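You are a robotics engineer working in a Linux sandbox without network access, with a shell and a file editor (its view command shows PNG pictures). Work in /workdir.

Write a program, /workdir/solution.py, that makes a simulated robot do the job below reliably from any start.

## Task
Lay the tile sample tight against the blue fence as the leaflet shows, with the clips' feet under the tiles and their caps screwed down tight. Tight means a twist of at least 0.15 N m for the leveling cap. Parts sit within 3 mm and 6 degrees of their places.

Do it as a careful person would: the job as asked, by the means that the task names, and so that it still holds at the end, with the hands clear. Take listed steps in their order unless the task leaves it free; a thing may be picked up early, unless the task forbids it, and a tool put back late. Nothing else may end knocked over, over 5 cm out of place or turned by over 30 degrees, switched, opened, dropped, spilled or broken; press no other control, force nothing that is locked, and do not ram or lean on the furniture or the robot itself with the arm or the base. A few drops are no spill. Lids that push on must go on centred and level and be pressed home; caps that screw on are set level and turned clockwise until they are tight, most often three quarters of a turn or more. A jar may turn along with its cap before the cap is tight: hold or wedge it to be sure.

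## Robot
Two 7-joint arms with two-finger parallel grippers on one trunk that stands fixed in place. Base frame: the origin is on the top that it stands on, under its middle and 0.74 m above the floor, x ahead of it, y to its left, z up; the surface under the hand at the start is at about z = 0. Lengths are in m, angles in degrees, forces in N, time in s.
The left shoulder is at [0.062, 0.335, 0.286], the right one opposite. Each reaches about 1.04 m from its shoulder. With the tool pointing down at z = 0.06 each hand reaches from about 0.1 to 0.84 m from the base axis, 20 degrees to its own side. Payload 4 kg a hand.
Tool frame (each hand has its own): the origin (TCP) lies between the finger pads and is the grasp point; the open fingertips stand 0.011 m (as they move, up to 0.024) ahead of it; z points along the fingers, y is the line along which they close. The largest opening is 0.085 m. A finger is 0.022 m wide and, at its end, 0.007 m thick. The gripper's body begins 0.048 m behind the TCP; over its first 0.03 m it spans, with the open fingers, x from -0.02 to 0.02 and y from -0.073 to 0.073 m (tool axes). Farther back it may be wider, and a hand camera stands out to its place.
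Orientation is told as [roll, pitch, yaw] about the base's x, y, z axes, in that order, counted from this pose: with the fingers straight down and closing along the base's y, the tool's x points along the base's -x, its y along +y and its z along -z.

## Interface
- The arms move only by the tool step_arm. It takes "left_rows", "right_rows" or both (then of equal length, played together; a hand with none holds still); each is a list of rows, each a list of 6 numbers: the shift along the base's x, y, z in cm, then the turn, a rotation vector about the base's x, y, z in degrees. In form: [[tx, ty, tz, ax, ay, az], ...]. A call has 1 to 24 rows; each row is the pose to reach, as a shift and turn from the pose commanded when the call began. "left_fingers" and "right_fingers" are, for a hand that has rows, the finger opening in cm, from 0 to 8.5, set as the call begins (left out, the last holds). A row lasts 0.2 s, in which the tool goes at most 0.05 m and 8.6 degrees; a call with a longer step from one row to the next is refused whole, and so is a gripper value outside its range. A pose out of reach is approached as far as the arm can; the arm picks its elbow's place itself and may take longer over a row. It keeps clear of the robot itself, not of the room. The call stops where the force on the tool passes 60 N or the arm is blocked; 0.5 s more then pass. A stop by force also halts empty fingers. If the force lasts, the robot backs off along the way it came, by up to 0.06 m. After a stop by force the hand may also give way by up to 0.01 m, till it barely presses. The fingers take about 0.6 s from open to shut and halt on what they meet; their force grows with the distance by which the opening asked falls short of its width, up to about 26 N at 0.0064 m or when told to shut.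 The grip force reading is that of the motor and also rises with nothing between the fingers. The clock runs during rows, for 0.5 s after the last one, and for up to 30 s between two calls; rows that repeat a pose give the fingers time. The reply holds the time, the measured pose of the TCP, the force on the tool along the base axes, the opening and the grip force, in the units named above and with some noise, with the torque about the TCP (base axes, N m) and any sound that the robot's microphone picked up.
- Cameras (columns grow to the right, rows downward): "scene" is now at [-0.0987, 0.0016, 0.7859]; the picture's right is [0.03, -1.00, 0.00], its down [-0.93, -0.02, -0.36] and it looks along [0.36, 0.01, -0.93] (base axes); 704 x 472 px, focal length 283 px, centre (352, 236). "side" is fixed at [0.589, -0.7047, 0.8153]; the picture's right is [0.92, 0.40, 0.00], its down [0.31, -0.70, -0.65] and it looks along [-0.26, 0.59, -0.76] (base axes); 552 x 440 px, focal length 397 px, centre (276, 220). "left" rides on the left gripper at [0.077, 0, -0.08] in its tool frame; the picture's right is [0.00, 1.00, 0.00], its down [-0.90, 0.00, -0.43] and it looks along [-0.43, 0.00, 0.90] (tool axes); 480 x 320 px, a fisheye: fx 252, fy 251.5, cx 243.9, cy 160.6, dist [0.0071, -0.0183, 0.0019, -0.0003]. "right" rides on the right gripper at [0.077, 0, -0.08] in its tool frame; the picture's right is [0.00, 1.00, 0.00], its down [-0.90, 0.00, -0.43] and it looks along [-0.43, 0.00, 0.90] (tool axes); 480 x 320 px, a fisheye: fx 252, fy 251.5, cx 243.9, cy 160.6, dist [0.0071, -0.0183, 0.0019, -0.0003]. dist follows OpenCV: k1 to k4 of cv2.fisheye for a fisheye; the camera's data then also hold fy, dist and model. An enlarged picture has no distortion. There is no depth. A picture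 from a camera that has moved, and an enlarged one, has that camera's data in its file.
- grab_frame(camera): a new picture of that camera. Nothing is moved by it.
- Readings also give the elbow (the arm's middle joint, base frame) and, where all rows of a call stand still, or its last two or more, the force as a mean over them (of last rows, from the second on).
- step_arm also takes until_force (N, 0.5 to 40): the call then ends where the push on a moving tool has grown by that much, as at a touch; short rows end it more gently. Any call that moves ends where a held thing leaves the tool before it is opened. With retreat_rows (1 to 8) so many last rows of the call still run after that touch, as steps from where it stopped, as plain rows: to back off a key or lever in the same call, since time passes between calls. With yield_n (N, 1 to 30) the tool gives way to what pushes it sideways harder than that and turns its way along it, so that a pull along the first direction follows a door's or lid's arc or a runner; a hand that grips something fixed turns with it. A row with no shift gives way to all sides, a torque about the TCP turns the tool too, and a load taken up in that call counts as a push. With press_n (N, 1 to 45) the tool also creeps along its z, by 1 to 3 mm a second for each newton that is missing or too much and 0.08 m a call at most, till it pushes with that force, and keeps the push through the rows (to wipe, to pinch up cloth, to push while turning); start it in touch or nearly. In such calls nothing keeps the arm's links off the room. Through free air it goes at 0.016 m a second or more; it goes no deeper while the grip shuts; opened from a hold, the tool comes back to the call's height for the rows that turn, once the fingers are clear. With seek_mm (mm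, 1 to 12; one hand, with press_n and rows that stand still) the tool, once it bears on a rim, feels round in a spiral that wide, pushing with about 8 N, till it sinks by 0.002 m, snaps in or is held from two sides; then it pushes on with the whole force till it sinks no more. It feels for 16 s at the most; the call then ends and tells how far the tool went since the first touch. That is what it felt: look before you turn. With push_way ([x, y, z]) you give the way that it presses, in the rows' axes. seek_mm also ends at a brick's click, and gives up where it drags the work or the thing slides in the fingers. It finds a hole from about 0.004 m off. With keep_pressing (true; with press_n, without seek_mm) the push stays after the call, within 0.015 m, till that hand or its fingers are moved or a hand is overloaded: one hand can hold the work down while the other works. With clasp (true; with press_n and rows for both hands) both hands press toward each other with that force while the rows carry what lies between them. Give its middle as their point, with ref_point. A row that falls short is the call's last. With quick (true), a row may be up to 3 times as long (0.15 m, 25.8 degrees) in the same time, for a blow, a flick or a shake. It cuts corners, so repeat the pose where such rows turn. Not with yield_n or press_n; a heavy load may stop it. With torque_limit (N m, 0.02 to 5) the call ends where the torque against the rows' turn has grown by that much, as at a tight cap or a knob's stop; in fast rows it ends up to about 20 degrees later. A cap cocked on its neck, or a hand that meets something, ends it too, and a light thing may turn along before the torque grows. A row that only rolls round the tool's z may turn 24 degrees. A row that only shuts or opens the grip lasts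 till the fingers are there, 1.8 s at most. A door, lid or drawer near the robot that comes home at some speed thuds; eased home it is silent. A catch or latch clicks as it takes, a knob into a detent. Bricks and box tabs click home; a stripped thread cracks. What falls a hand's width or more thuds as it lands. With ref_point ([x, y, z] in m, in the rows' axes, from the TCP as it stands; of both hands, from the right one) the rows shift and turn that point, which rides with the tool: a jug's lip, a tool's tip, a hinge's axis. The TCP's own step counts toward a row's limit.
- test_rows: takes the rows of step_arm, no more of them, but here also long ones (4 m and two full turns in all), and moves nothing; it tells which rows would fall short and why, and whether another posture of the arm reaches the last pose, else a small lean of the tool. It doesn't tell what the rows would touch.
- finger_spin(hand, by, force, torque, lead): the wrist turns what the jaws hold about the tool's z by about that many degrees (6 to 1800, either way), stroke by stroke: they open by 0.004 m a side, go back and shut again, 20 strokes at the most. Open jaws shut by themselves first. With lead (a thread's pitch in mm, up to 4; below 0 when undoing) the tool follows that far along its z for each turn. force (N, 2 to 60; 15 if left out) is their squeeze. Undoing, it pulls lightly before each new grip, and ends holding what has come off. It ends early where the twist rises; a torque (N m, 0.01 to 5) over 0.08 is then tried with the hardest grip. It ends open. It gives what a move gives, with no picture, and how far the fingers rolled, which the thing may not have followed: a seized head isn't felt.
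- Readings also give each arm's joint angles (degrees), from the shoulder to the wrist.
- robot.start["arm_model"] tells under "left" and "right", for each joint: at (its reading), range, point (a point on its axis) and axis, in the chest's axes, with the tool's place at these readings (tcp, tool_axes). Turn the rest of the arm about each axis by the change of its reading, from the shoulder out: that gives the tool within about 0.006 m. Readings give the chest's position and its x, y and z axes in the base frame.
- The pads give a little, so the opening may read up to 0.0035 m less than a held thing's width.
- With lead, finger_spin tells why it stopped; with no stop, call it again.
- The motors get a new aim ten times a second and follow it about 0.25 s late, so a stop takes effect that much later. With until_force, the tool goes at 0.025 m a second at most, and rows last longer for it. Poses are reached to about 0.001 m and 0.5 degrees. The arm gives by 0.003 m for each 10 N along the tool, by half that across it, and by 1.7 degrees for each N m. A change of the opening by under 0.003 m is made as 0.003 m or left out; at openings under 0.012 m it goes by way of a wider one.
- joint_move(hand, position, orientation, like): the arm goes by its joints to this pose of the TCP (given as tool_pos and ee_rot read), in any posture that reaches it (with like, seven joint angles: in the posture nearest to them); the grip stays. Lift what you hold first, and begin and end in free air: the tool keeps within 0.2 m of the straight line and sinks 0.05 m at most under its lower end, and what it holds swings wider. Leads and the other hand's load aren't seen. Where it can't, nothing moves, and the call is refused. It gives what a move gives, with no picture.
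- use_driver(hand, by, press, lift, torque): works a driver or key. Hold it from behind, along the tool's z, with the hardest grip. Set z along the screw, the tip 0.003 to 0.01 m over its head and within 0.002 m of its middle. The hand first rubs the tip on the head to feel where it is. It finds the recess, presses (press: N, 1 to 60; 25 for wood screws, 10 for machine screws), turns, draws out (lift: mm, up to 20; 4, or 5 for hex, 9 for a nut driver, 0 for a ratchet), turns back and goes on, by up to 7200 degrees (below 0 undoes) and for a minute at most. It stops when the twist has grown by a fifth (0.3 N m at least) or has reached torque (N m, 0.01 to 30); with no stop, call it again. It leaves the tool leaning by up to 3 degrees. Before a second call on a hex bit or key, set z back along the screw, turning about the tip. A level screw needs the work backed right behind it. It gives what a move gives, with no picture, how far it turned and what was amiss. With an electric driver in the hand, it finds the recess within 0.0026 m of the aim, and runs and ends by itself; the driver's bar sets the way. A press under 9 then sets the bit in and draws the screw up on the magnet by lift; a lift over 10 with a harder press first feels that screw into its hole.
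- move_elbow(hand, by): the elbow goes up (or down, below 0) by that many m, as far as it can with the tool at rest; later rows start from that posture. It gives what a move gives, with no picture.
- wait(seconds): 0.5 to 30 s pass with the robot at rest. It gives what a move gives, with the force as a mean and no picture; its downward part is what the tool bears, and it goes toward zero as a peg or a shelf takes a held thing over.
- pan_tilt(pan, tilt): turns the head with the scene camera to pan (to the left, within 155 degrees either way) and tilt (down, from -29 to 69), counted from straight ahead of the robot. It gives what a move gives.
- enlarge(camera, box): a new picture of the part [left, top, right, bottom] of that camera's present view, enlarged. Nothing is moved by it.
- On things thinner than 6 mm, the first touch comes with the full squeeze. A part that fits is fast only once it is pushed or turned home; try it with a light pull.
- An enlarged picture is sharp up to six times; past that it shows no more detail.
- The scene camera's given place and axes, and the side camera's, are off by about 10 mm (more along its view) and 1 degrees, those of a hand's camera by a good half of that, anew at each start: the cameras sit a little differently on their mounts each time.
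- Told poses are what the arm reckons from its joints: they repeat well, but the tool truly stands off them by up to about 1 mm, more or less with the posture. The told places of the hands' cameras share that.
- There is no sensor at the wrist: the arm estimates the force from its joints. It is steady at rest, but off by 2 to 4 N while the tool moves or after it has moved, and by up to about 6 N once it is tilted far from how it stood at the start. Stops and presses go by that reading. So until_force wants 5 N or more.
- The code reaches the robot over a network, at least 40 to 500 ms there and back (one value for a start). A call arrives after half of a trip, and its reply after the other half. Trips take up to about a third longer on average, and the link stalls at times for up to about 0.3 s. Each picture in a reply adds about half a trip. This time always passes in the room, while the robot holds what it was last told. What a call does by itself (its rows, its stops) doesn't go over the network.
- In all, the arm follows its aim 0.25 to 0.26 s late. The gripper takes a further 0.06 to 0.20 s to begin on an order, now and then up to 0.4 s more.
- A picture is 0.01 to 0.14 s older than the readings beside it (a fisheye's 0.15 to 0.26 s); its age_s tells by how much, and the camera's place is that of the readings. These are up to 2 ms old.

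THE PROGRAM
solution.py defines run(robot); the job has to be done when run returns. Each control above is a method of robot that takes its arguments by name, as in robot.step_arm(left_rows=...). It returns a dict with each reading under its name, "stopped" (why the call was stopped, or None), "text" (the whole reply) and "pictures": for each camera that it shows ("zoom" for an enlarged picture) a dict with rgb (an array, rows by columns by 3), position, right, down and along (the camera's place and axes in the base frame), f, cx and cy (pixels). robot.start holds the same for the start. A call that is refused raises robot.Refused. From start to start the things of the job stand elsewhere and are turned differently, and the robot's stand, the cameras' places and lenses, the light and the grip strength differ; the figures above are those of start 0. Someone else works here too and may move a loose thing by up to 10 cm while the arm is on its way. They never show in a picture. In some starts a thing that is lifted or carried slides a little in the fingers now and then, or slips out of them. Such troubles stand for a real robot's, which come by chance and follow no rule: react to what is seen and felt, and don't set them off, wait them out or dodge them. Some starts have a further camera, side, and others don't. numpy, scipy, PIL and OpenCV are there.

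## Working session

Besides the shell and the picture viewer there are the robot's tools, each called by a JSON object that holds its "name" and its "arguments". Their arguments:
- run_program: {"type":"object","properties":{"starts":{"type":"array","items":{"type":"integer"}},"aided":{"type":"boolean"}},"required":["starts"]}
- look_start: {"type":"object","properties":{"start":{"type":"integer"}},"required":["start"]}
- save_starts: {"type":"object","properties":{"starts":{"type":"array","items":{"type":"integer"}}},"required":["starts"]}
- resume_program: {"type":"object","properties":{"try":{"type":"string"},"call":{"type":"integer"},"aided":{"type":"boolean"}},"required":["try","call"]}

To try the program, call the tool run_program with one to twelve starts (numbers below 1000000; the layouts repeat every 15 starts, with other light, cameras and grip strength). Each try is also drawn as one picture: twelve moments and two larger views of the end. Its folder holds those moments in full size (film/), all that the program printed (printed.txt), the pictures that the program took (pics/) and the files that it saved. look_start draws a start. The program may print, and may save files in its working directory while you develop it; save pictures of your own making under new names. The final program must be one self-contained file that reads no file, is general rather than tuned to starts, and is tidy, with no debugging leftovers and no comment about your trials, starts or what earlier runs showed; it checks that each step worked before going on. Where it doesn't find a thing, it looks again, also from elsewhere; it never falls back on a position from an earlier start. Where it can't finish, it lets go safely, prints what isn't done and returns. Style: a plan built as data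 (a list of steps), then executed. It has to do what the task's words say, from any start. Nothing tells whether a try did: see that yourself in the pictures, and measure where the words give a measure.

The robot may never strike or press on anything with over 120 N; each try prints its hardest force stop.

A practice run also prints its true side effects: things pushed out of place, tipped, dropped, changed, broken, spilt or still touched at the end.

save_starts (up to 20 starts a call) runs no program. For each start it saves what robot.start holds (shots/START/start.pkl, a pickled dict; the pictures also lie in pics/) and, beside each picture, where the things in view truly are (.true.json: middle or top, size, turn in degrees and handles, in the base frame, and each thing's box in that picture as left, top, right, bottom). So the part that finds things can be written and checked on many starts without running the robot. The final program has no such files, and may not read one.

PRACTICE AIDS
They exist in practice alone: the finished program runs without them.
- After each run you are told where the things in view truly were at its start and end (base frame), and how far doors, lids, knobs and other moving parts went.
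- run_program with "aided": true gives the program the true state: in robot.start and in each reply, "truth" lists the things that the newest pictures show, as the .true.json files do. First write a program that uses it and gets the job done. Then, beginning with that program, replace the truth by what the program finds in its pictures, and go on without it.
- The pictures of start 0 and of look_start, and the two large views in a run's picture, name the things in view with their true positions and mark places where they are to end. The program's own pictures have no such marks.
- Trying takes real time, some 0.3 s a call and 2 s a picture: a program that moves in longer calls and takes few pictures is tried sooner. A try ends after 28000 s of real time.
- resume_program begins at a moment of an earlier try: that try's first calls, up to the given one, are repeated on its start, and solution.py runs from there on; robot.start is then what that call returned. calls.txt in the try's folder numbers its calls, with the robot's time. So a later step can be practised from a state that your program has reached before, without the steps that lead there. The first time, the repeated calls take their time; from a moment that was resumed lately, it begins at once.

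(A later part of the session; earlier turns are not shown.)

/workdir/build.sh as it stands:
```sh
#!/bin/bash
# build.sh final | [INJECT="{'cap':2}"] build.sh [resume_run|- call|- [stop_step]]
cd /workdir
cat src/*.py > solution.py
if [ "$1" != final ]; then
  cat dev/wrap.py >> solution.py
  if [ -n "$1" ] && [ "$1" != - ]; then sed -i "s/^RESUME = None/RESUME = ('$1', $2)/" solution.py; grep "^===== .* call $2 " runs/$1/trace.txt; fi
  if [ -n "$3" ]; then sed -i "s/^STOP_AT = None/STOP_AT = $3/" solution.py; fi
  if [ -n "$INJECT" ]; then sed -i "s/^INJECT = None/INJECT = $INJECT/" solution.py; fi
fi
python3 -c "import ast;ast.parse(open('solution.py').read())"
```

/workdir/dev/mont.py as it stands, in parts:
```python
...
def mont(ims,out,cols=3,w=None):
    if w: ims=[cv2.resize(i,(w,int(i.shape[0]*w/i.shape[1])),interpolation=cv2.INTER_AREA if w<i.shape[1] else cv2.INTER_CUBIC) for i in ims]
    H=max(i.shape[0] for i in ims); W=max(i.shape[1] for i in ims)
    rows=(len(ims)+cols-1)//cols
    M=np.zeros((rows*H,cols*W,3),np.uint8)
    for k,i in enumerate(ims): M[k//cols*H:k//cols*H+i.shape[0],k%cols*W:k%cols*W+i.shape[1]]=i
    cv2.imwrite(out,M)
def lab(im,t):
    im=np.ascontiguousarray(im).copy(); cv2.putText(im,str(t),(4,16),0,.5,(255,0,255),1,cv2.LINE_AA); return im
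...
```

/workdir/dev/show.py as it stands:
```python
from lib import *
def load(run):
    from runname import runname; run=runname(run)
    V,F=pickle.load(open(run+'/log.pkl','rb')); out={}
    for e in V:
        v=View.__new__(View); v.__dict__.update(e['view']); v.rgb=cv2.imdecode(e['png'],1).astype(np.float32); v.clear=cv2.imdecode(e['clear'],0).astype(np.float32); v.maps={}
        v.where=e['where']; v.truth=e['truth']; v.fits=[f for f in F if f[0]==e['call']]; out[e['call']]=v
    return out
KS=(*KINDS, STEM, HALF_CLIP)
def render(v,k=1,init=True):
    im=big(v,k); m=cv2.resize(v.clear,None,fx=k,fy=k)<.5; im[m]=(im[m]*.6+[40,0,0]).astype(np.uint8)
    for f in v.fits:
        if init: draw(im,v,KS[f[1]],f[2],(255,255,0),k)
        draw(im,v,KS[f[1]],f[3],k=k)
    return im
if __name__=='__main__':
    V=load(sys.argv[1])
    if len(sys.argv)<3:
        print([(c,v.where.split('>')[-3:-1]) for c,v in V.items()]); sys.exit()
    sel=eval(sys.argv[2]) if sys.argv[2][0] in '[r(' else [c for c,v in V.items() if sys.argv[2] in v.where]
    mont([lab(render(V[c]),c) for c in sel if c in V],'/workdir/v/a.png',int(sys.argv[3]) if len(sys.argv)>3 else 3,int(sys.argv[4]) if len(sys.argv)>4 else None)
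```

```bash
cd /workdir && python3 - <<'E'
import sys; sys.path.insert(0,'dev')
from mont import *
d='runs/048_start307/pics/'
n='343_left 353_left 356_left 360_left 364_left 373_left 376_left 379_left 382_left 385_left 389_left 393_left'.split()
mont([lab(cv2.imread(d+x+'.png'),x) for x in n],'v/a.png',3)
E
sed -n 262,296p src/20_vision.py; cat runs/048_start307/pics/356_left.json; cat dev/wrap.py
```

```text
@dataclass
class Fit:
    pose: np.ndarray
    agreement: float = 0.0      # share of the outline in sight that lies on an edge
    in_sight: float = 0.0       # share of the outline that is in sight

    @property
    def good(self):
        return self.agreement > 0.6 and self.in_sight > 0.4


def fit(views, kind, pose, freedoms=ON_A_LEVEL, doubt=0.008):
    """Moves a part's model till its outline lies on the edges in the pictures.

    Each row of `freedoms` is a motion that the part may have made, at its usual size, about its
    middle and in the base's axes. `doubt` is how far off the outline may be at first."""
    middle = apply(pose, kind.middle)
    amounts = np.zeros(len(freedoms))
    spacing = 0.005 if kind.is_tile else 0.0015

    def moved(values):
        return nudge(values @ freedoms, middle) @ pose

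    result = Fit(pose)
    for reach in np.geomspace(doubt, min(doubt, 0.0012), 6):
        now = moved(amounts)
        rates, misses, close, seen, ends = [], [], [], [], []
        for view in views:
            size = view.scale(middle)
            points, normals = outline(view, kind.pieces, now, spacing)
            if kind.veiled:
                shown = ((points < kind.veiled[0]) | (points > kind.veiled[1])).any(1)
                points, normals = points[shown], normals[shown]
            pixels = view.project(apply(now, points))
{"position": [0.344, 0.1011, 0.2205], "right": [-0.6417, -0.7669, 0.003], "down": [-0.691, 0.5799, 0.4316], "along": [-0.3328, 0.275, -0.902], "f": 252.0, "cx": 243.9, "cy": 160.6, "fy": 251.5, "dist": [0.0071, -0.0183, 0.0019, -0.0003], "model": "fisheye", "age_s": 0.206}

# ======================= development wrapper =======================
import pickle, copyreg, traceback, time, io
RESUME = None
STOP_AT = None
INJECT = None
_KN = {'short green floor tile': 'green tile', 'long cream floor tile': 'cream tile', 'leveling clip': 'clip', 'leveling cap': 'cap'}
def _kind(i): return (*KINDS, STEM, HALF_CLIP)[i]
copyreg.pickle(Kind, lambda k: (_kind, ([x is k for x in (*KINDS, STEM, HALF_CLIP)].index(True),)))
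class _Log:
    views = []; fits = []; truth = None; f = None; calls = 0; t = 0
def _where():
    return '>'.join(f.name for f in traceback.extract_stack() if f.name not in ('run', 'call', '_where', '<module>', 'carry_out', 'play', '<lambda>', 'main', '_fit', '<genexpr>', '_init', 'work', '_recover', '_examine', '_take', '_screwlog', '_fing', '_insp') and 'solution' in f.filename)
def _tr(*a):
    _Log.f.write(' '.join(str(x) for x in a) + '\n'); _Log.f.flush()
class Spy:
    def __init__(s, robot): s.robot = robot; s.start = robot.start; s.Refused = robot.Refused
    def __getattr__(s, name):
        def call(**kw):
            try: r = getattr(s.robot, name)(**kw)
            except s.Refused as e:
                _tr('REFUSED', name, _where(), e); raise
            _Log.calls += 1; _Log.t = r.get('time_s', _Log.t)
            if r.get('truth'): _Log.truth = r['truth']
            h = 'left' if 'left_rows' in kw or kw.get('hand') == 'left' else 'right'
            o = {k: v for k, v in kw.items() if not k.endswith('_rows')}
            if name == 'test_rows':
                if 'every row' not in r['text']: _tr(_Log.calls, name, h, _where(), r['text'][:300].replace('\n', ' '))
            elif h + '_tool_pos' in r and name != 'pan_tilt':
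                _tr(_Log.calls, f'{_Log.t:.0f}s', h[0].upper(), _where().replace('>_follow', ''), len(kw.get(h + '_rows', [])), o or '', r[h + '_tool_pos'], r[h + '_ee_rot'], 'F', r[h + '_force'], 'Tz', r[h + '_torque'][2], 'g', r[h + '_finger_gap'], 'q', np.round(r[h + '_joint angles']).astype(int).tolist(), r['stopped'] or '', [l for l in r['text'].split('\n') if 'sound' in l.lower() or 'thud' in l or 'click' in l or 'crack' in l] or '')
            else: _tr(_Log.calls, name, _where(), o)
            return r
        return call
_init0 = View.__init__
def _init(self, picture, *a):
    _init0(self, picture, *a); self.call = _Log.calls
    if picture is not getattr(_Log, 'lens', None) and not any(picture is x for x in _Log.lenses):
        _pack(_Log.views[:-6]); _Log.views.append(dict(call=_Log.calls, where=_where(), view=self, truth=_Log.truth, png=cv2.imencode('.png', picture['rgb'])[1]))
View.__init__ = _init
_fit0 = fit
def fit(views, kind, pose, *a, **k):
    r = _fit0(views, kind, pose, *a, **k); w = _where()
    if ('find_parts' not in w or r.good) and 'checked' not in w and 'find_lying' not in w:
        _Log.fits.append((views[0].call, (*KINDS, STEM, HALF_CLIP).index(kind), pose, r.pose, r.agreement, r.in_sight, a, k))
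    if 'find_parts' not in w and 'locate' not in w and 'find_lying' not in w:
        m = apply(r.pose, kind.middle); e = ''
        T = [t for t in (_Log.truth or []) if _KN.get(t['name']) == kind.name]
        if T:
            t = min(T, key=lambda t: np.linalg.norm(t['centre'] - m)); e = f"err {np.round((m - t['centre']) * 1000, 1).tolist()} yaw {wrap(heading(r.pose) - t['yaw'] - 90, 180):.1f} tilt {lean(r.pose):.1f}/{t['tilt']}"
        _tr('    fit', kind.name, f'agree {r.agreement:.2f} sight {r.in_sight:.2f} moved', np.round((m - apply(pose, kind.middle)) * 1000, 1).tolist(), np.round(turn_vector(r.pose @ inv(pose)), 1).tolist(), e)
    return r
def _pack(views):
    for e in views:
        if not isinstance(e['view'], dict):
            v = e['view']; e['view'] = {k: x for k, x in v.__dict__.items() if k not in ('rgb', 'maps', 'clear')}; e['clear'] = cv2.imencode('.png', v.clear.astype(np.uint8))[1]
def _flush():
    _pack(_Log.views)
    pickle.dump((_Log.views, _Log.fits), open('log.pkl', 'wb'))
class _P(pickle.Pickler):
    def persistent_id(s, o):
        if isinstance(o, Spy): return 'robot'
        if isinstance(o, Kind): return str((*KINDS, STEM, HALF_CLIP).index(o))
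        if isinstance(o, Step): return 'step ' + str(PLAN.index(o))
        if isinstance(o, Place): return 'place ' + str(PLACES.index(o))
        if isinstance(o, type) and o.__name__ in globals() and globals()[o.__name__] is o and o.__module__ == Kind.__module__: return 'class ' + o.__name__
def _save(job, text, upset):
    with open(f'state_{_Log.calls}.pkl', 'wb') as f: _P(f).dump((_Log.calls, upset, job.__dict__))
    _tr(f'===== {text} call {_Log.calls} t {_Log.t:.0f} real {time.time() - _Log.t0:.0f}')
def _show(p): return (p.kind.name[:2], np.round(p.middle, 3).tolist(), *([] if p.stands else [round(np.degrees(np.arccos(np.clip(p.pose[2, 2], -1, 1))))]))
_carry0 = carry_out
def carry_out(job, step):
    n = PLAN.index(step)
    if _Log.upset: _Log.upset = False; raise Setback('resumed')
    _save(job, f'step {n} {step.text}', False)
    if n == STOP_AT: raise SystemExit
    try: return _carry0(job, step)
    finally:
        _tr('   laid', [(p.kind.name[:2], np.round(((v - p.pose)[:3, 3]) * 1000, 1).tolist(), round(float(wrap(heading(v), p.kind.period)), 1)) for p, v in job.laid.items()][-(13 if n > 9 else 2):], 'loose', [_show(p) for p in job.loose])
        if n == 0: _tr('   boards', [(np.round(a.board[:2, 3], 4).tolist(), round(heading(a.board), 2), np.round(a.mount[:3, 3], 4).tolist(), np.round(turn_vector(a.mount), 2).tolist(), a.table_colour.tolist()) for a in job.arms if a.board is not None])
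_screw0 = Job.screw
def _screwlog(job, arm, place, angle, step, **k):
    r = _screw0(job, arm, place, angle, step, **k); _Log.held = arm.twist if angle < 4 else None; return r
Job.screw = _screwlog
_fing0 = Arm.fingers
def _fing(arm, gap):
    _fing0(arm, gap)
    if getattr(_Log, 'held', None) is not None: _Log.twists = getattr(_Log, 'twists', []) + [round(_Log.held - arm.twist, 2)]; _Log.held = None
Arm.fingers = _fing
_insp0 = Job.inspect_cap
def _insp(job, arm, place):
    if getattr(_Log, 'twists', None): print('twists', _Log.twists); _Log.twists = []
    return _insp0(job, arm, place)
Job.inspect_cap = _insp
_rec0 = Job.recover
def _recover(job):
    _save(job, 'recover', True); _rec0(job)
Job.recover = _recover
_ex0 = Bench.examine
def _examine(job, kind, point):
    before, laid = list(job.loose), set(job.laid); _ex0(job, kind, point)
    T = [t for t in (_Log.truth or []) if _KN.get(t['name']) == kind.name]
    t = min(T, key=lambda t: np.linalg.norm(t['centre'] - point), default=None)
    _tr('EXAMINED', _Log.calls, kind.name, np.round(point, 3).tolist(), [_show(p) for p in job.loose if p not in before], [('laid', PLACES.index(p)) for p in job.laid if p not in laid], 'truth', t and (t['centre'], t['tilt']))
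Bench.examine = _examine
_take0 = Handler.take
def _take(job, g):
    _tr('TAKE', _Log.calls, g.arm.side, _show(g.part), f'lean {lean(g.pose):.0f} slant {slant(g.grip.pose):.0f} width {g.grip.width} opening {g.grip.opening:.3f} direct {g.direct}'); _take0(job, g)
Handler.take = _take
_follow0 = Arm.follow
def _follow(arm, path, gap=None):
    w = _where(); R = _Log.rng
    if INJECT and arm.load and w.endswith('travel>_follow') and 'put_aside' not in w and _Log.drops[arm.load.kind.name] < INJECT.get(arm.load.kind.name, 0) and R.random() < .6:
        _Log.drops[arm.load.kind.name] += 1
        k = len(path) - 1 - int(len(path) * R.random() ** 2 * .9); tile = arm.load.kind.is_tile
        _follow0(arm, path[:k + 1]); load, arm.load = arm.load, None
        arm.glide(shift(*R.normal(0, .01, 2), .005) @ arm.pose @ turn(*R.normal(0, 2 if tile else 12, 2), 0))
        _tr('INJECT', _Log.calls, load.kind.name, k, len(path)); arm.fingers(arm.gap + .012); arm.load = load; arm.fingers(0)
    _follow0(arm, path, gap)
Arm.follow = _follow
_give0 = give_up
def give_up(job, reason):
    print(traceback.format_exc()); _give0(job, reason)
_print = print
def print(*a):
    _print(f'[{_Log.calls}]', *a); _tr('PRINT', _Log.calls, *a)
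_run0 = run
def run(robot):
    _Log.f = open('trace.txt', 'w'); _Log.t0 = time.time(); spy = Spy(robot); _Log.lenses = list(robot.start.get('pictures', {}).values())
    _Log.upset = False; _Log.drops = collections.Counter(); _Log.rng = np.random.default_rng(int(abs(robot.start['left_tool_pos'][0]) * 1e4))
    if RESUME:
        class U(pickle.Unpickler):
            def persistent_load(s, i):
                k, _, v = i.partition(' ')
                return spy if i == 'robot' else globals()[v] if k == 'class' else PLAN[int(v)] if k == 'step' else PLACES[int(v)] if k == 'place' else (*KINDS, STEM, HALF_CLIP)[int(i)]
        _Log.calls, _Log.upset, d = U(open(f'/workdir/runs/{RESUME[0]}/state_{RESUME[1]}.pkl', 'rb')).load()
        _Log.lenses += [a.lens for a in d['arms']]
        Job.__init__ = lambda job, r: job.__dict__.update(d); [a.__dict__.setdefault("time", 0) for a in d["arms"]]
    try: _run0(spy)
    except SystemExit: pass
    except Exception: print(traceback.format_exc())
    finally:
        _flush(); _print('calls', _Log.calls, 'sim', _Log.t, 'real', round(time.time() - _Log.t0), 'MB', __import__('resource').getrusage(0).ru_maxrss // 1024)
```

View /workdir/v/a.png

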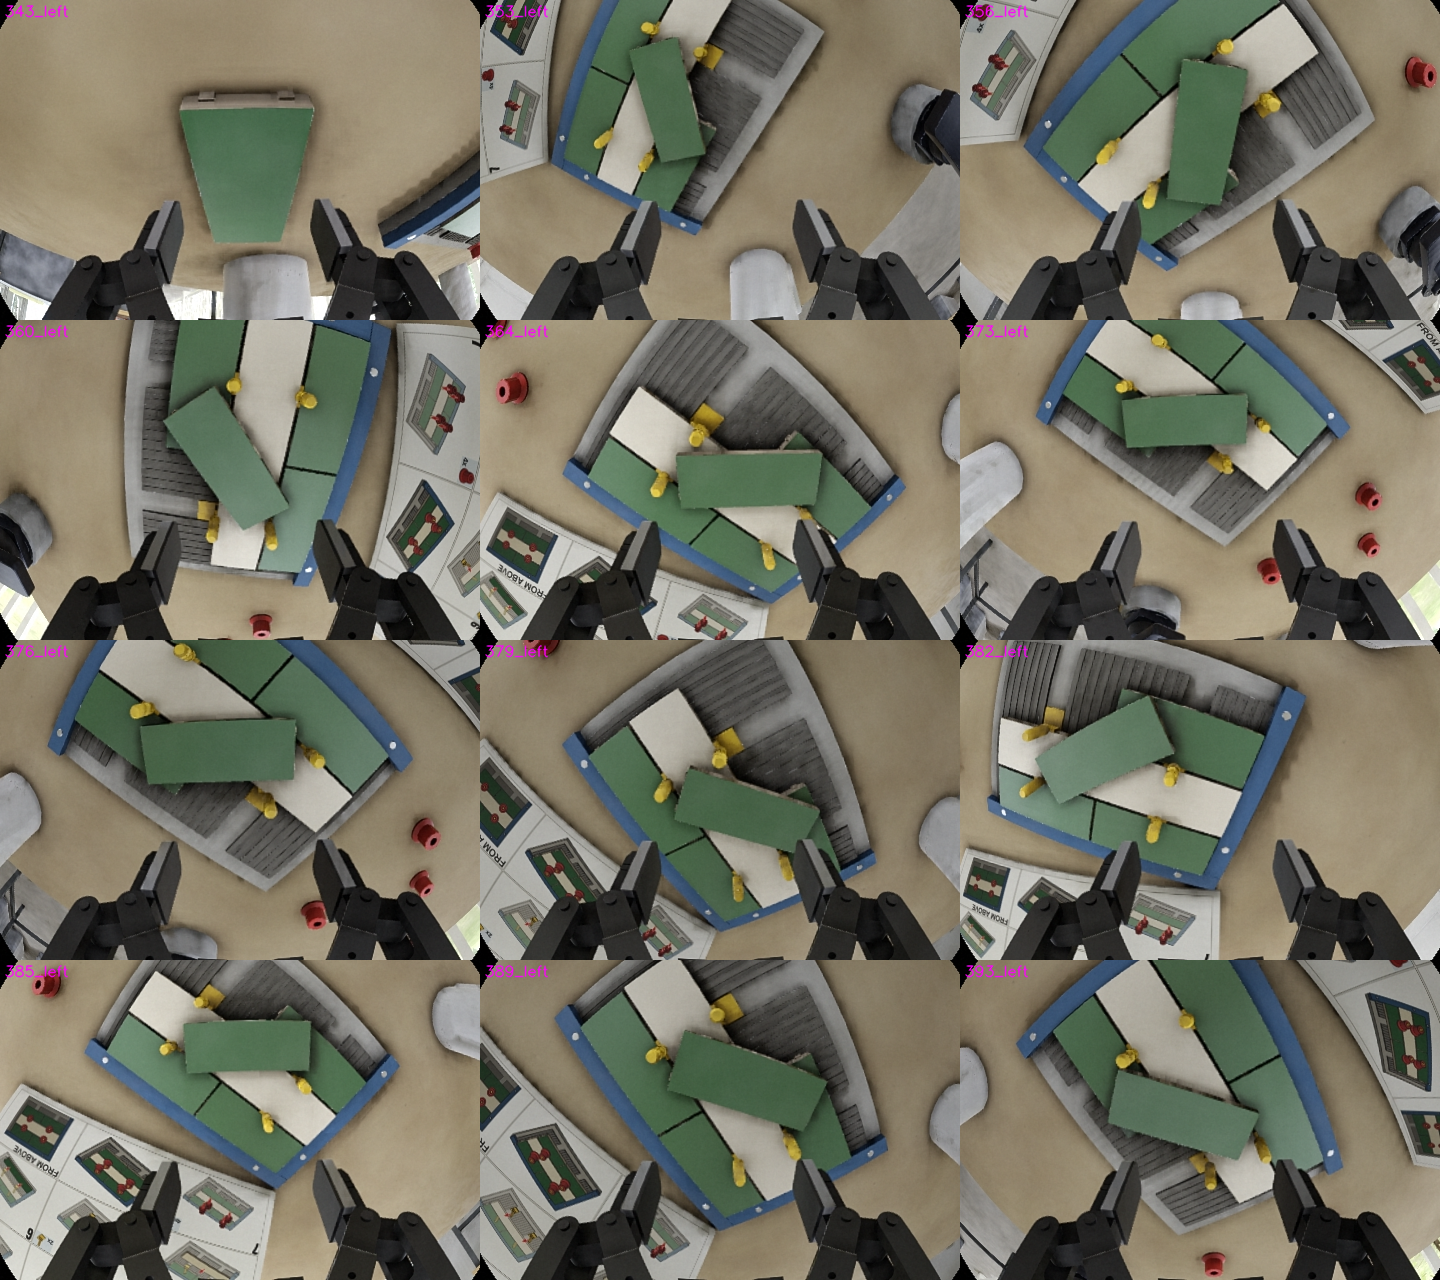

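```bash
cd /workdir && cp -r src /tmp/src_v8 && ./build.sh && cat dev/regress.py
```

```text
# re-runs the logged fits with the present code
from show import *
import collections
KN={'short green floor tile':GREEN,'long cream floor tile':CREAM,'leveling clip':CLIP,'leveling cap':CAP}
st=collections.defaultdict(list)
for run in sys.argv[2:]:
    for c,v in load(run).items():
        w=v.where.split('>'); w=next((x for x in ('inspect_tiles','take','carry','look','overview','reach_cap','set_clip') if x in w),w[-1])
        for _,k,p0,p1,ag,si,a,kw in v.fits:
            kind=KS[k]
            if sys.argv[1] not in kind.name or not v.truth: continue
            r=fit([v],kind,p0,*a,**kw); m=apply(r.pose,kind.middle)
            T=[t for t in v.truth if t['name'] in KN and KN[t['name']].name==kind.name]
            e=min([np.linalg.norm((t['centre']-m)[:2]) for t in T],default=9)
            ok=e<(.004 if w!='overview' else .008)
            st[w,kind.name,ok].append((r.agreement,r.good))
            if (ok and w not in('look','overview') and r.agreement<min(.7,ag-.1)) or (not ok and r.good and e<.1 and abs(apply(r.pose,kind.middle)[2]-min(T,key=lambda t:np.linalg.norm(t['centre']-m))['centre'][2])<.008): print(run,c,w,kind.name,'ok' if ok else 'FALSE',round(e*1000,1),'was %.2f now %.2f sight %.2f'%(ag,r.agreement,r.in_sight))
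for k in sorted(st): a=np.array(st[k]); print(k,len(a),'good %.2f'%a[:,1].mean(),np.percentile(a[:,0],[0,5,25,50,95]).round(2))
```

{"name": "run_program", "arguments": {"starts": [307], "aided": true}}

```text
start 307: the program ran to its end; ended at 1954 s after 1020 calls; force stops 0; side effects: none; picture: runs/049_start307/film.png
truly, at the start (base frame, m): short green floor tile middle [0.191, 0.423, 0.005], turned -151.0 degrees; short green floor tile middle [0.174, 0.581, 0.005], turned -151.0 degrees; short green floor tile middle [0.343, 0.401, 0.005], turned -89.0 degrees; short green floor tile middle [0.295, 0.572, 0.005], turned -101.0 degrees; long cream floor tile middle [0.501, 0.53, 0.005], turned 109.0 degrees; leveling clip middle [0.141, -0.085, 0.023], turned 15.0 degrees; leveling clip middle [0.13, -0.187, 0.023], turned 95.0 degrees; leveling clip middle [0.31, -0.273, 0.023], turned 146.0 degrees; leveling clip middle [0.246, -0.156, 0.023], turned 94.0 degrees; leveling cap middle [0.192, -0.088, 0.014], turned -90.0 degrees; leveling cap middle [0.373, -0.112, 0.014], turned -2.0 degrees; leveling cap middle [0.326, -0.198, 0.014], turned -54.0 degrees; leveling cap middle [0.239, -0.397, 0.014], turned -96.0 degrees; tile leaflet middle [0.569, 0.131, 0.133], turned -75.0 degrees
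truly, at the end (base frame, m): short green floor tile middle [0.258, 0.088, 0.02], turned 90.0 degrees; short green floor tile middle [0.257, 0.213, 0.02], turned 90.0 degrees; short green floor tile middle [0.363, 0.088, 0.02], turned 90.0 degrees; short green floor tile middle [0.363, 0.213, 0.02], turned -90.0 degrees; long cream floor tile middle [0.311, 0.15, 0.02], turned -90.0 degrees; leveling clip middle [0.337, 0.212, 0.036], turned 89.0 degrees; leveling clip middle [0.284, 0.213, 0.036], turned 87.0 degrees; leveling clip middle [0.284, 0.088, 0.036], turned -94.0 degrees; leveling clip middle [0.337, 0.087, 0.036], turned 90.0 degrees; leveling cap middle [0.337, 0.212, 0.039], turned -6.0 degrees; leveling cap middle [0.337, 0.087, 0.039], turned 165.0 degrees; leveling cap middle [0.284, 0.213, 0.039], turned -165.0 degrees; leveling cap middle [0.284, 0.088, 0.039], turned -9.0 degrees
[418] Setback in "put on cap 3 and run it down": the cap slipped out of the fingers.
[445] Setback in "put on cap 3 and run it down": the cap slipped out of the fingers.
[545] Setback in "put on cap 4 and run it down": the cap slipped out of the fingers.
[739] twists [-0.24, 0.19, 0.11, 0.03, -0.05, 0.01, 0.08, -0.04, 0.1, 0.19, 0.2, 0.32, 0.08, 0.37, 0.36, 0.39]
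[740] Cap 1 is down and holds a twist of 0.37 N m.
[799] twists [0.0, -0.02, -0.11, -0.13, 0.0, -0.08, 0.15, 0.1, 0.13, 0.17, 0.24, 0.28, 0.23, 0.43]
[800] Cap 2 is down and holds a twist of 0.31 N m.
[932] twists [0.03, -0.26, -0.01, 0.03, 0.03, 0.02, 0.01, 0.02, 0.04, 0.02, 0.02, 0.0, 0.02, 0.03, 0.02, 0.02, -0.01, 0.01, 0.01, 0.02, -0.07, 0.06, 0.01, 0.01, 0.02, 0.04, 0.22, 0.1, 0.33, 0.21, 0.32]
[933] Cap 3 is down and holds a twist of 0.29 N m.
[1001] twists [-0.02, -0.05, 0.03, 0.02, 0.03, -0.1, 0.25, 0.19, 0.17, 0.29, 0.12, 0.45, 0.3, 0.06, 0.28, 0.23, 0.64]
[1002] Cap 4 is down and holds a twist of 0.38 N m.
[1020] The sample is laid and its caps are tight.
calls 1020 sim 1954.2 real 2217 MB 243
```

```bash
cd /workdir; grep "^=====" runs/049_start307/trace.txt; cat dev/show.py; cat src/40_arm.py
```

```text
===== step 0 look over the table call 0 t 0 real 0
===== step 1 lay green tile 1 of the first row call 63 t 129 real 99
===== step 2 lay green tile 2 of the first row call 95 t 195 real 147
===== step 3 slide clip 1 under the first row call 128 t 256 real 197
===== step 4 slide clip 2 under the first row call 150 t 292 real 226
===== step 5 lay the cream tile call 172 t 326 real 254
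===== step 6 slide clip 1 under the cream tile call 207 t 400 real 312
===== step 7 slide clip 2 under the cream tile call 229 t 434 real 340
===== step 8 lay green tile 1 of the last row call 251 t 471 real 369
===== step 9 lay green tile 2 of the last row call 287 t 545 real 423
===== step 10 put on cap 1 and run it down call 322 t 612 real 480
===== step 11 put on cap 2 and run it down call 363 t 700 real 582
===== step 12 put on cap 3 and run it down call 405 t 795 real 678
===== recover call 418 t 828 real 703
===== recover call 445 t 882 real 748
===== step 12 put on cap 3 and run it down call 494 t 972 real 823
===== step 13 put on cap 4 and run it down call 533 t 1057 real 906
===== recover call 545 t 1084 real 929
===== step 1 lay green tile 1 of the first row call 590 t 1164 real 999
===== step 2 lay green tile 2 of the first row call 596 t 1182 real 1011
===== step 3 slide clip 1 under the first row call 599 t 1185 real 1014
===== step 4 slide clip 2 under the first row call 599 t 1185 real 1014
===== step 5 lay the cream tile call 599 t 1185 real 1014
===== step 6 slide clip 1 under the cream tile call 602 t 1188 real 1016
===== step 7 slide clip 2 under the cream tile call 602 t 1188 real 1016
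===== step 8 lay green tile 1 of the last row call 602 t 1188 real 1016
===== step 9 lay green tile 2 of the last row call 613 t 1202 real 1031
===== step 13 put on cap 4 and run it down call 616 t 1206 real 1034
===== step 14 screw cap 1 tight call 663 t 1312 real 1134
===== step 15 screw cap 2 tight call 740 t 1451 real 1344
===== step 16 screw cap 3 tight call 800 t 1557 real 1511
===== step 17 screw cap 4 tight call 933 t 1802 real 1934
===== step 18 check the sample and clear the hands call 1002 t 1922 real 2181
from lib import *
def load(run):
    from runname import runname; run=runname(run)
    V,F=pickle.load(open(run+'/log.pkl','rb')); out={}
    for e in V:
        v=View.__new__(View); v.__dict__.update(e['view']); v.rgb=cv2.imdecode(e['png'],1).astype(np.float32); v.clear=cv2.imdecode(e['clear'],0).astype(np.float32); v.maps={}
        v.where=e['where']; v.truth=e['truth']; v.fits=[f for f in F if f[0]==e['call']]; out[e['call']]=v
    return out
KS=(*KINDS, STEM, HALF_CLIP)
def render(v,k=1,init=True):
    im=big(v,k); m=cv2.resize(v.clear,None,fx=k,fy=k)<.5; im[m]=(im[m]*.6+[40,0,0]).astype(np.uint8)
    for f in v.fits:
        if init: draw(im,v,KS[f[1]],f[2],(255,255,0),k)
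        draw(im,v,KS[f[1]],f[3],k=k)
    return im
if __name__=='__main__':
    V=load(sys.argv[1])
    if len(sys.argv)<3:
        print([(c,v.where.split('>')[-3:-1]) for c,v in V.items()]); sys.exit()
    sel=eval(sys.argv[2]) if sys.argv[2][0] in '[r(' else [c for c,v in V.items() if sys.argv[2] in v.where]
    mont([lab(render(V[c]),c) for c in sel if c in V],'/workdir/v/a.png',int(sys.argv[3]) if len(sys.argv)>3 else 3,int(sys.argv[4]) if len(sys.argv)>4 else None)


# ----------------------------------------------------------------------------------------- arms

class Setback(Exception):
    """Something went otherwise than planned; the step can be tried again."""


class Askew(Setback):
    """The part has slid in the hand."""


class Arm:
    """One arm with its hand and camera."""

    def __init__(self, robot, side):
        self.robot, self.side = robot, side
        self.note(robot.start)
        self.aim = self.pose                    # the pose last commanded
        self.lens = robot.start["pictures"][side]
        self.camera = inv(self.pose) @ View.told_pose(self.lens)
        self.mount = np.eye(4)                  # the camera's error of mounting
        self.table_colour = USUAL_TABLE_COLOUR
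        self.board = None                       # the board's pose as this arm reckons it
        self.load = None
        self.dropped = None                     # a part that slipped out, about where it did
        self.parked = False
        self.way_out = UP                       # how the hand leaves the spot where it is

    def note(self, reply):
        pose = shift(*reply[self.side + "_tool_pos"])
        pose[:3, :3] = Rotation.from_euler("xyz", reply[self.side + "_ee_rot"], degrees=True).as_matrix()
        self.pose = pose @ DOWN
        self.time = reply["time_s"]
        self.gap = reply[self.side + "_finger_gap"]
        self.twist = reply[self.side + "_torque"][2]
        self.joints = np.array(reply[self.side + "_joint angles"])
        self.elbow = np.array(reply[self.side + "_elbow"])

    def held(self):
        return Part(self.load.kind, self.pose @ inv(self.load.grip))

    def rows(self, poses, base):
        rows, last = [], np.zeros(3)
        for pose in poses:
            about = turn_vector(pose @ inv(base))
            other_way = about * (1 - 360 / max(np.linalg.norm(about), 1e-9))
            last = min(about, other_way, key=lambda v: np.linalg.norm(v - last))
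            rows.append(np.r_[100 * (pose - base)[:3, 3], last].round(4).tolist())
        return {self.side + "_rows": rows}

    def play(self, poses, base, gap=None, **options):
        """Goes through the poses, taking `base` for the present one. True if a limit in the options ends it."""
        if gap is not None:
            options[self.side + "_fingers"] = round(100 * gap, 2)
        self.parked = False
        for first in range(0, len(poses), 24):
            reply = self.robot.step_arm(**self.rows(poses[first:first + 24], base), **options)
            self.note(reply)
            base = self.aim = poses[first:first + 24][-1]
            stopped = reply["stopped"] or ""
            if stopped:
                self.aim = self.pose
            if self.load and ("left the tool" in stopped or self.gap < 0.7 * self.load.width):
                self.dropped, self.load = self.held(), None
                raise Setback(f"the {self.dropped.kind.name} slipped out of the fingers")
            if "asked" in stopped:
                return True
            if stopped:
                raise Setback(f"the {self.side} arm {stopped}")
        return False

    def follow(self, path, gap=None):
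        """Moves through free air and comes to rest."""
        # The joints stick a little, so only half of a small gap between aim and pose is to be trusted.
        near = np.linalg.norm((self.aim - self.pose)[:3, 3]) < 0.0015
        halfway = straight(self.pose, self.aim, angle=180, least=2)[0]
        self.play(path + path[-1:], halfway if near else self.pose, gap)
        miss = inv(path[-1]) @ self.pose
        if np.linalg.norm(miss[:3, 3]) > 0.004 or np.linalg.norm(turn_vector(miss)) > 2.5:
            self.aim = self.pose
            raise Setback(f"the {self.side} arm fell short of its pose")

    def glide(self, goal, gap=None, step=0.03):
        self.follow(straight(self.pose, goal, step), gap)

    def settle(self, goal):
        """Moves to a pose close by, and once more if it misses it by much."""
        self.glide(goal, step=0.015)
        if apart(self.pose, goal) > 0.0008:
            self.glide(goal)

    def bear(self, way, step=0.002, **options):
        """Shifts the tool from its commanded pose, as it must while it touches something."""
        return self.play(straight(self.aim, shift(*way) @ self.aim, step), self.aim, **options)

    def lower(self, depth, force=6.0):
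        """Sinks by `depth`, against its way out, or till it meets something. Returns how far it stopped short."""
        bottom, way = self.pose[2, 3] - depth, self.way_out / self.way_out[2]
        for _ in range(4):
            before = self.pose[2, 3]
            if not self.bear(way * (bottom - before), 0.004, until_force=force):
                break
            if before - self.pose[2, 3] < 0.0015 or self.pose[2, 3] - bottom < 0.0025:
                break
            self.bear(way * 0.0008)       # the force reading wanders, so a touch has to repeat
        return self.pose[2, 3] - bottom

    def fingers(self, gap):
        self.play([self.aim], self.aim, gap)

    def wait_till(self, time):
        while time - self.time > 0.6:
            self.note(self.robot.wait(seconds=min(30.0, time - self.time)))

    def release(self, gap):
        self.load = None
        self.fingers(gap)

    def rise(self, height=CRUISE):
        goal = raised(self.pose, height, self.gap, self.load, self.way_out)
        if goal[2, 3] > self.pose[2, 3] + 0.001:
            self.glide(goal, step=0.02)
        self.way_out = UP

    def can_follow(self, path):
        picked = np.unique(np.linspace(0, len(path) - 1, 24).round().astype(int))
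        reply = self.robot.test_rows(**self.rows([path[i] for i in picked], self.pose))
        return "every row is in reach" in reply["text"]

    def mend_posture(self):
        """Brings the elbow back up if it has wandered aside."""
        if Posture(self.side, self.pose).elbows[0, 2] - self.elbow[2] > 0.02:
            self.note(self.robot.move_elbow(hand=self.side, by=0.2))
            self.aim = self.pose

    def is_twisted(self):
        """Whether the joints hold the tool in another way than the paths are planned for."""
        return abs(self.joints[2]) > 95 or abs(self.joints[4]) > 150 or self.joints[5] < -15 or self.joints[1] < -8

    def withdraw(self, goal):
        """Goes to a pose high above everything, and gets the joints as the paths are planned for."""
        self.rise(ABOVE_ALL)
        paths = [sweep(self.side, self.pose, goal, turns, 0, ABOVE_ALL, extremes(self.gap)) for turns in (0, 1, -1)]
        for path in [] if self.is_twisted() else paths:
            posture = Posture(self.side, path[min(4, len(path) - 1):])
            if posture.is_smooth() and abs(posture.joints[0, 6] - self.joints[6]) < 100 and self.can_follow(path):
                return self.follow(path)
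        self.rise(ABOVE_ALL + 0.09)
        high = shift(z=0.08) @ goal
        angles = Rotation.from_matrix((high @ DOWN)[:3, :3]).as_euler("xyz", degrees=True)
        self.note(self.robot.joint_move(hand=self.side, position=high[:3, 3].tolist(), orientation=angles.tolist(),
                                        like=Posture(self.side, high).joints[0].tolist()))
        self.aim = self.pose
        self.glide(goal)

    def picture(self, around=None, half=None):
        """A picture of the hand's camera: plain, or enlarged to `half` pixels round a point."""
        def as_view(picture):
            return View(picture, self.pose, self.pose @ self.camera, self.time).correct(self.mount)

        if half is None:
            reply = self.robot.grab_frame(camera=self.side)
        else:
            reply = self.robot.enlarge(camera=self.side, box=as_view(self.lens).frame(around, half))
        self.time = reply.get("time_s", self.time)
        view = as_view(reply["pictures"][self.side if half is None else "zoom"])
        view.set_table_colour(self.table_colour)
        return view.hide([apply(self.pose, corners(b)) for b in hand_boxes(self.gap)[:BOXES_IN_SIGHT]])

    def close_view(self, part):
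        """A picture that shows a part near the fingers as large as it can."""
        if part.kind is GREEN:
            return self.picture()
        return self.picture(part.middle, 240 if part.kind is CREAM else 105)
```

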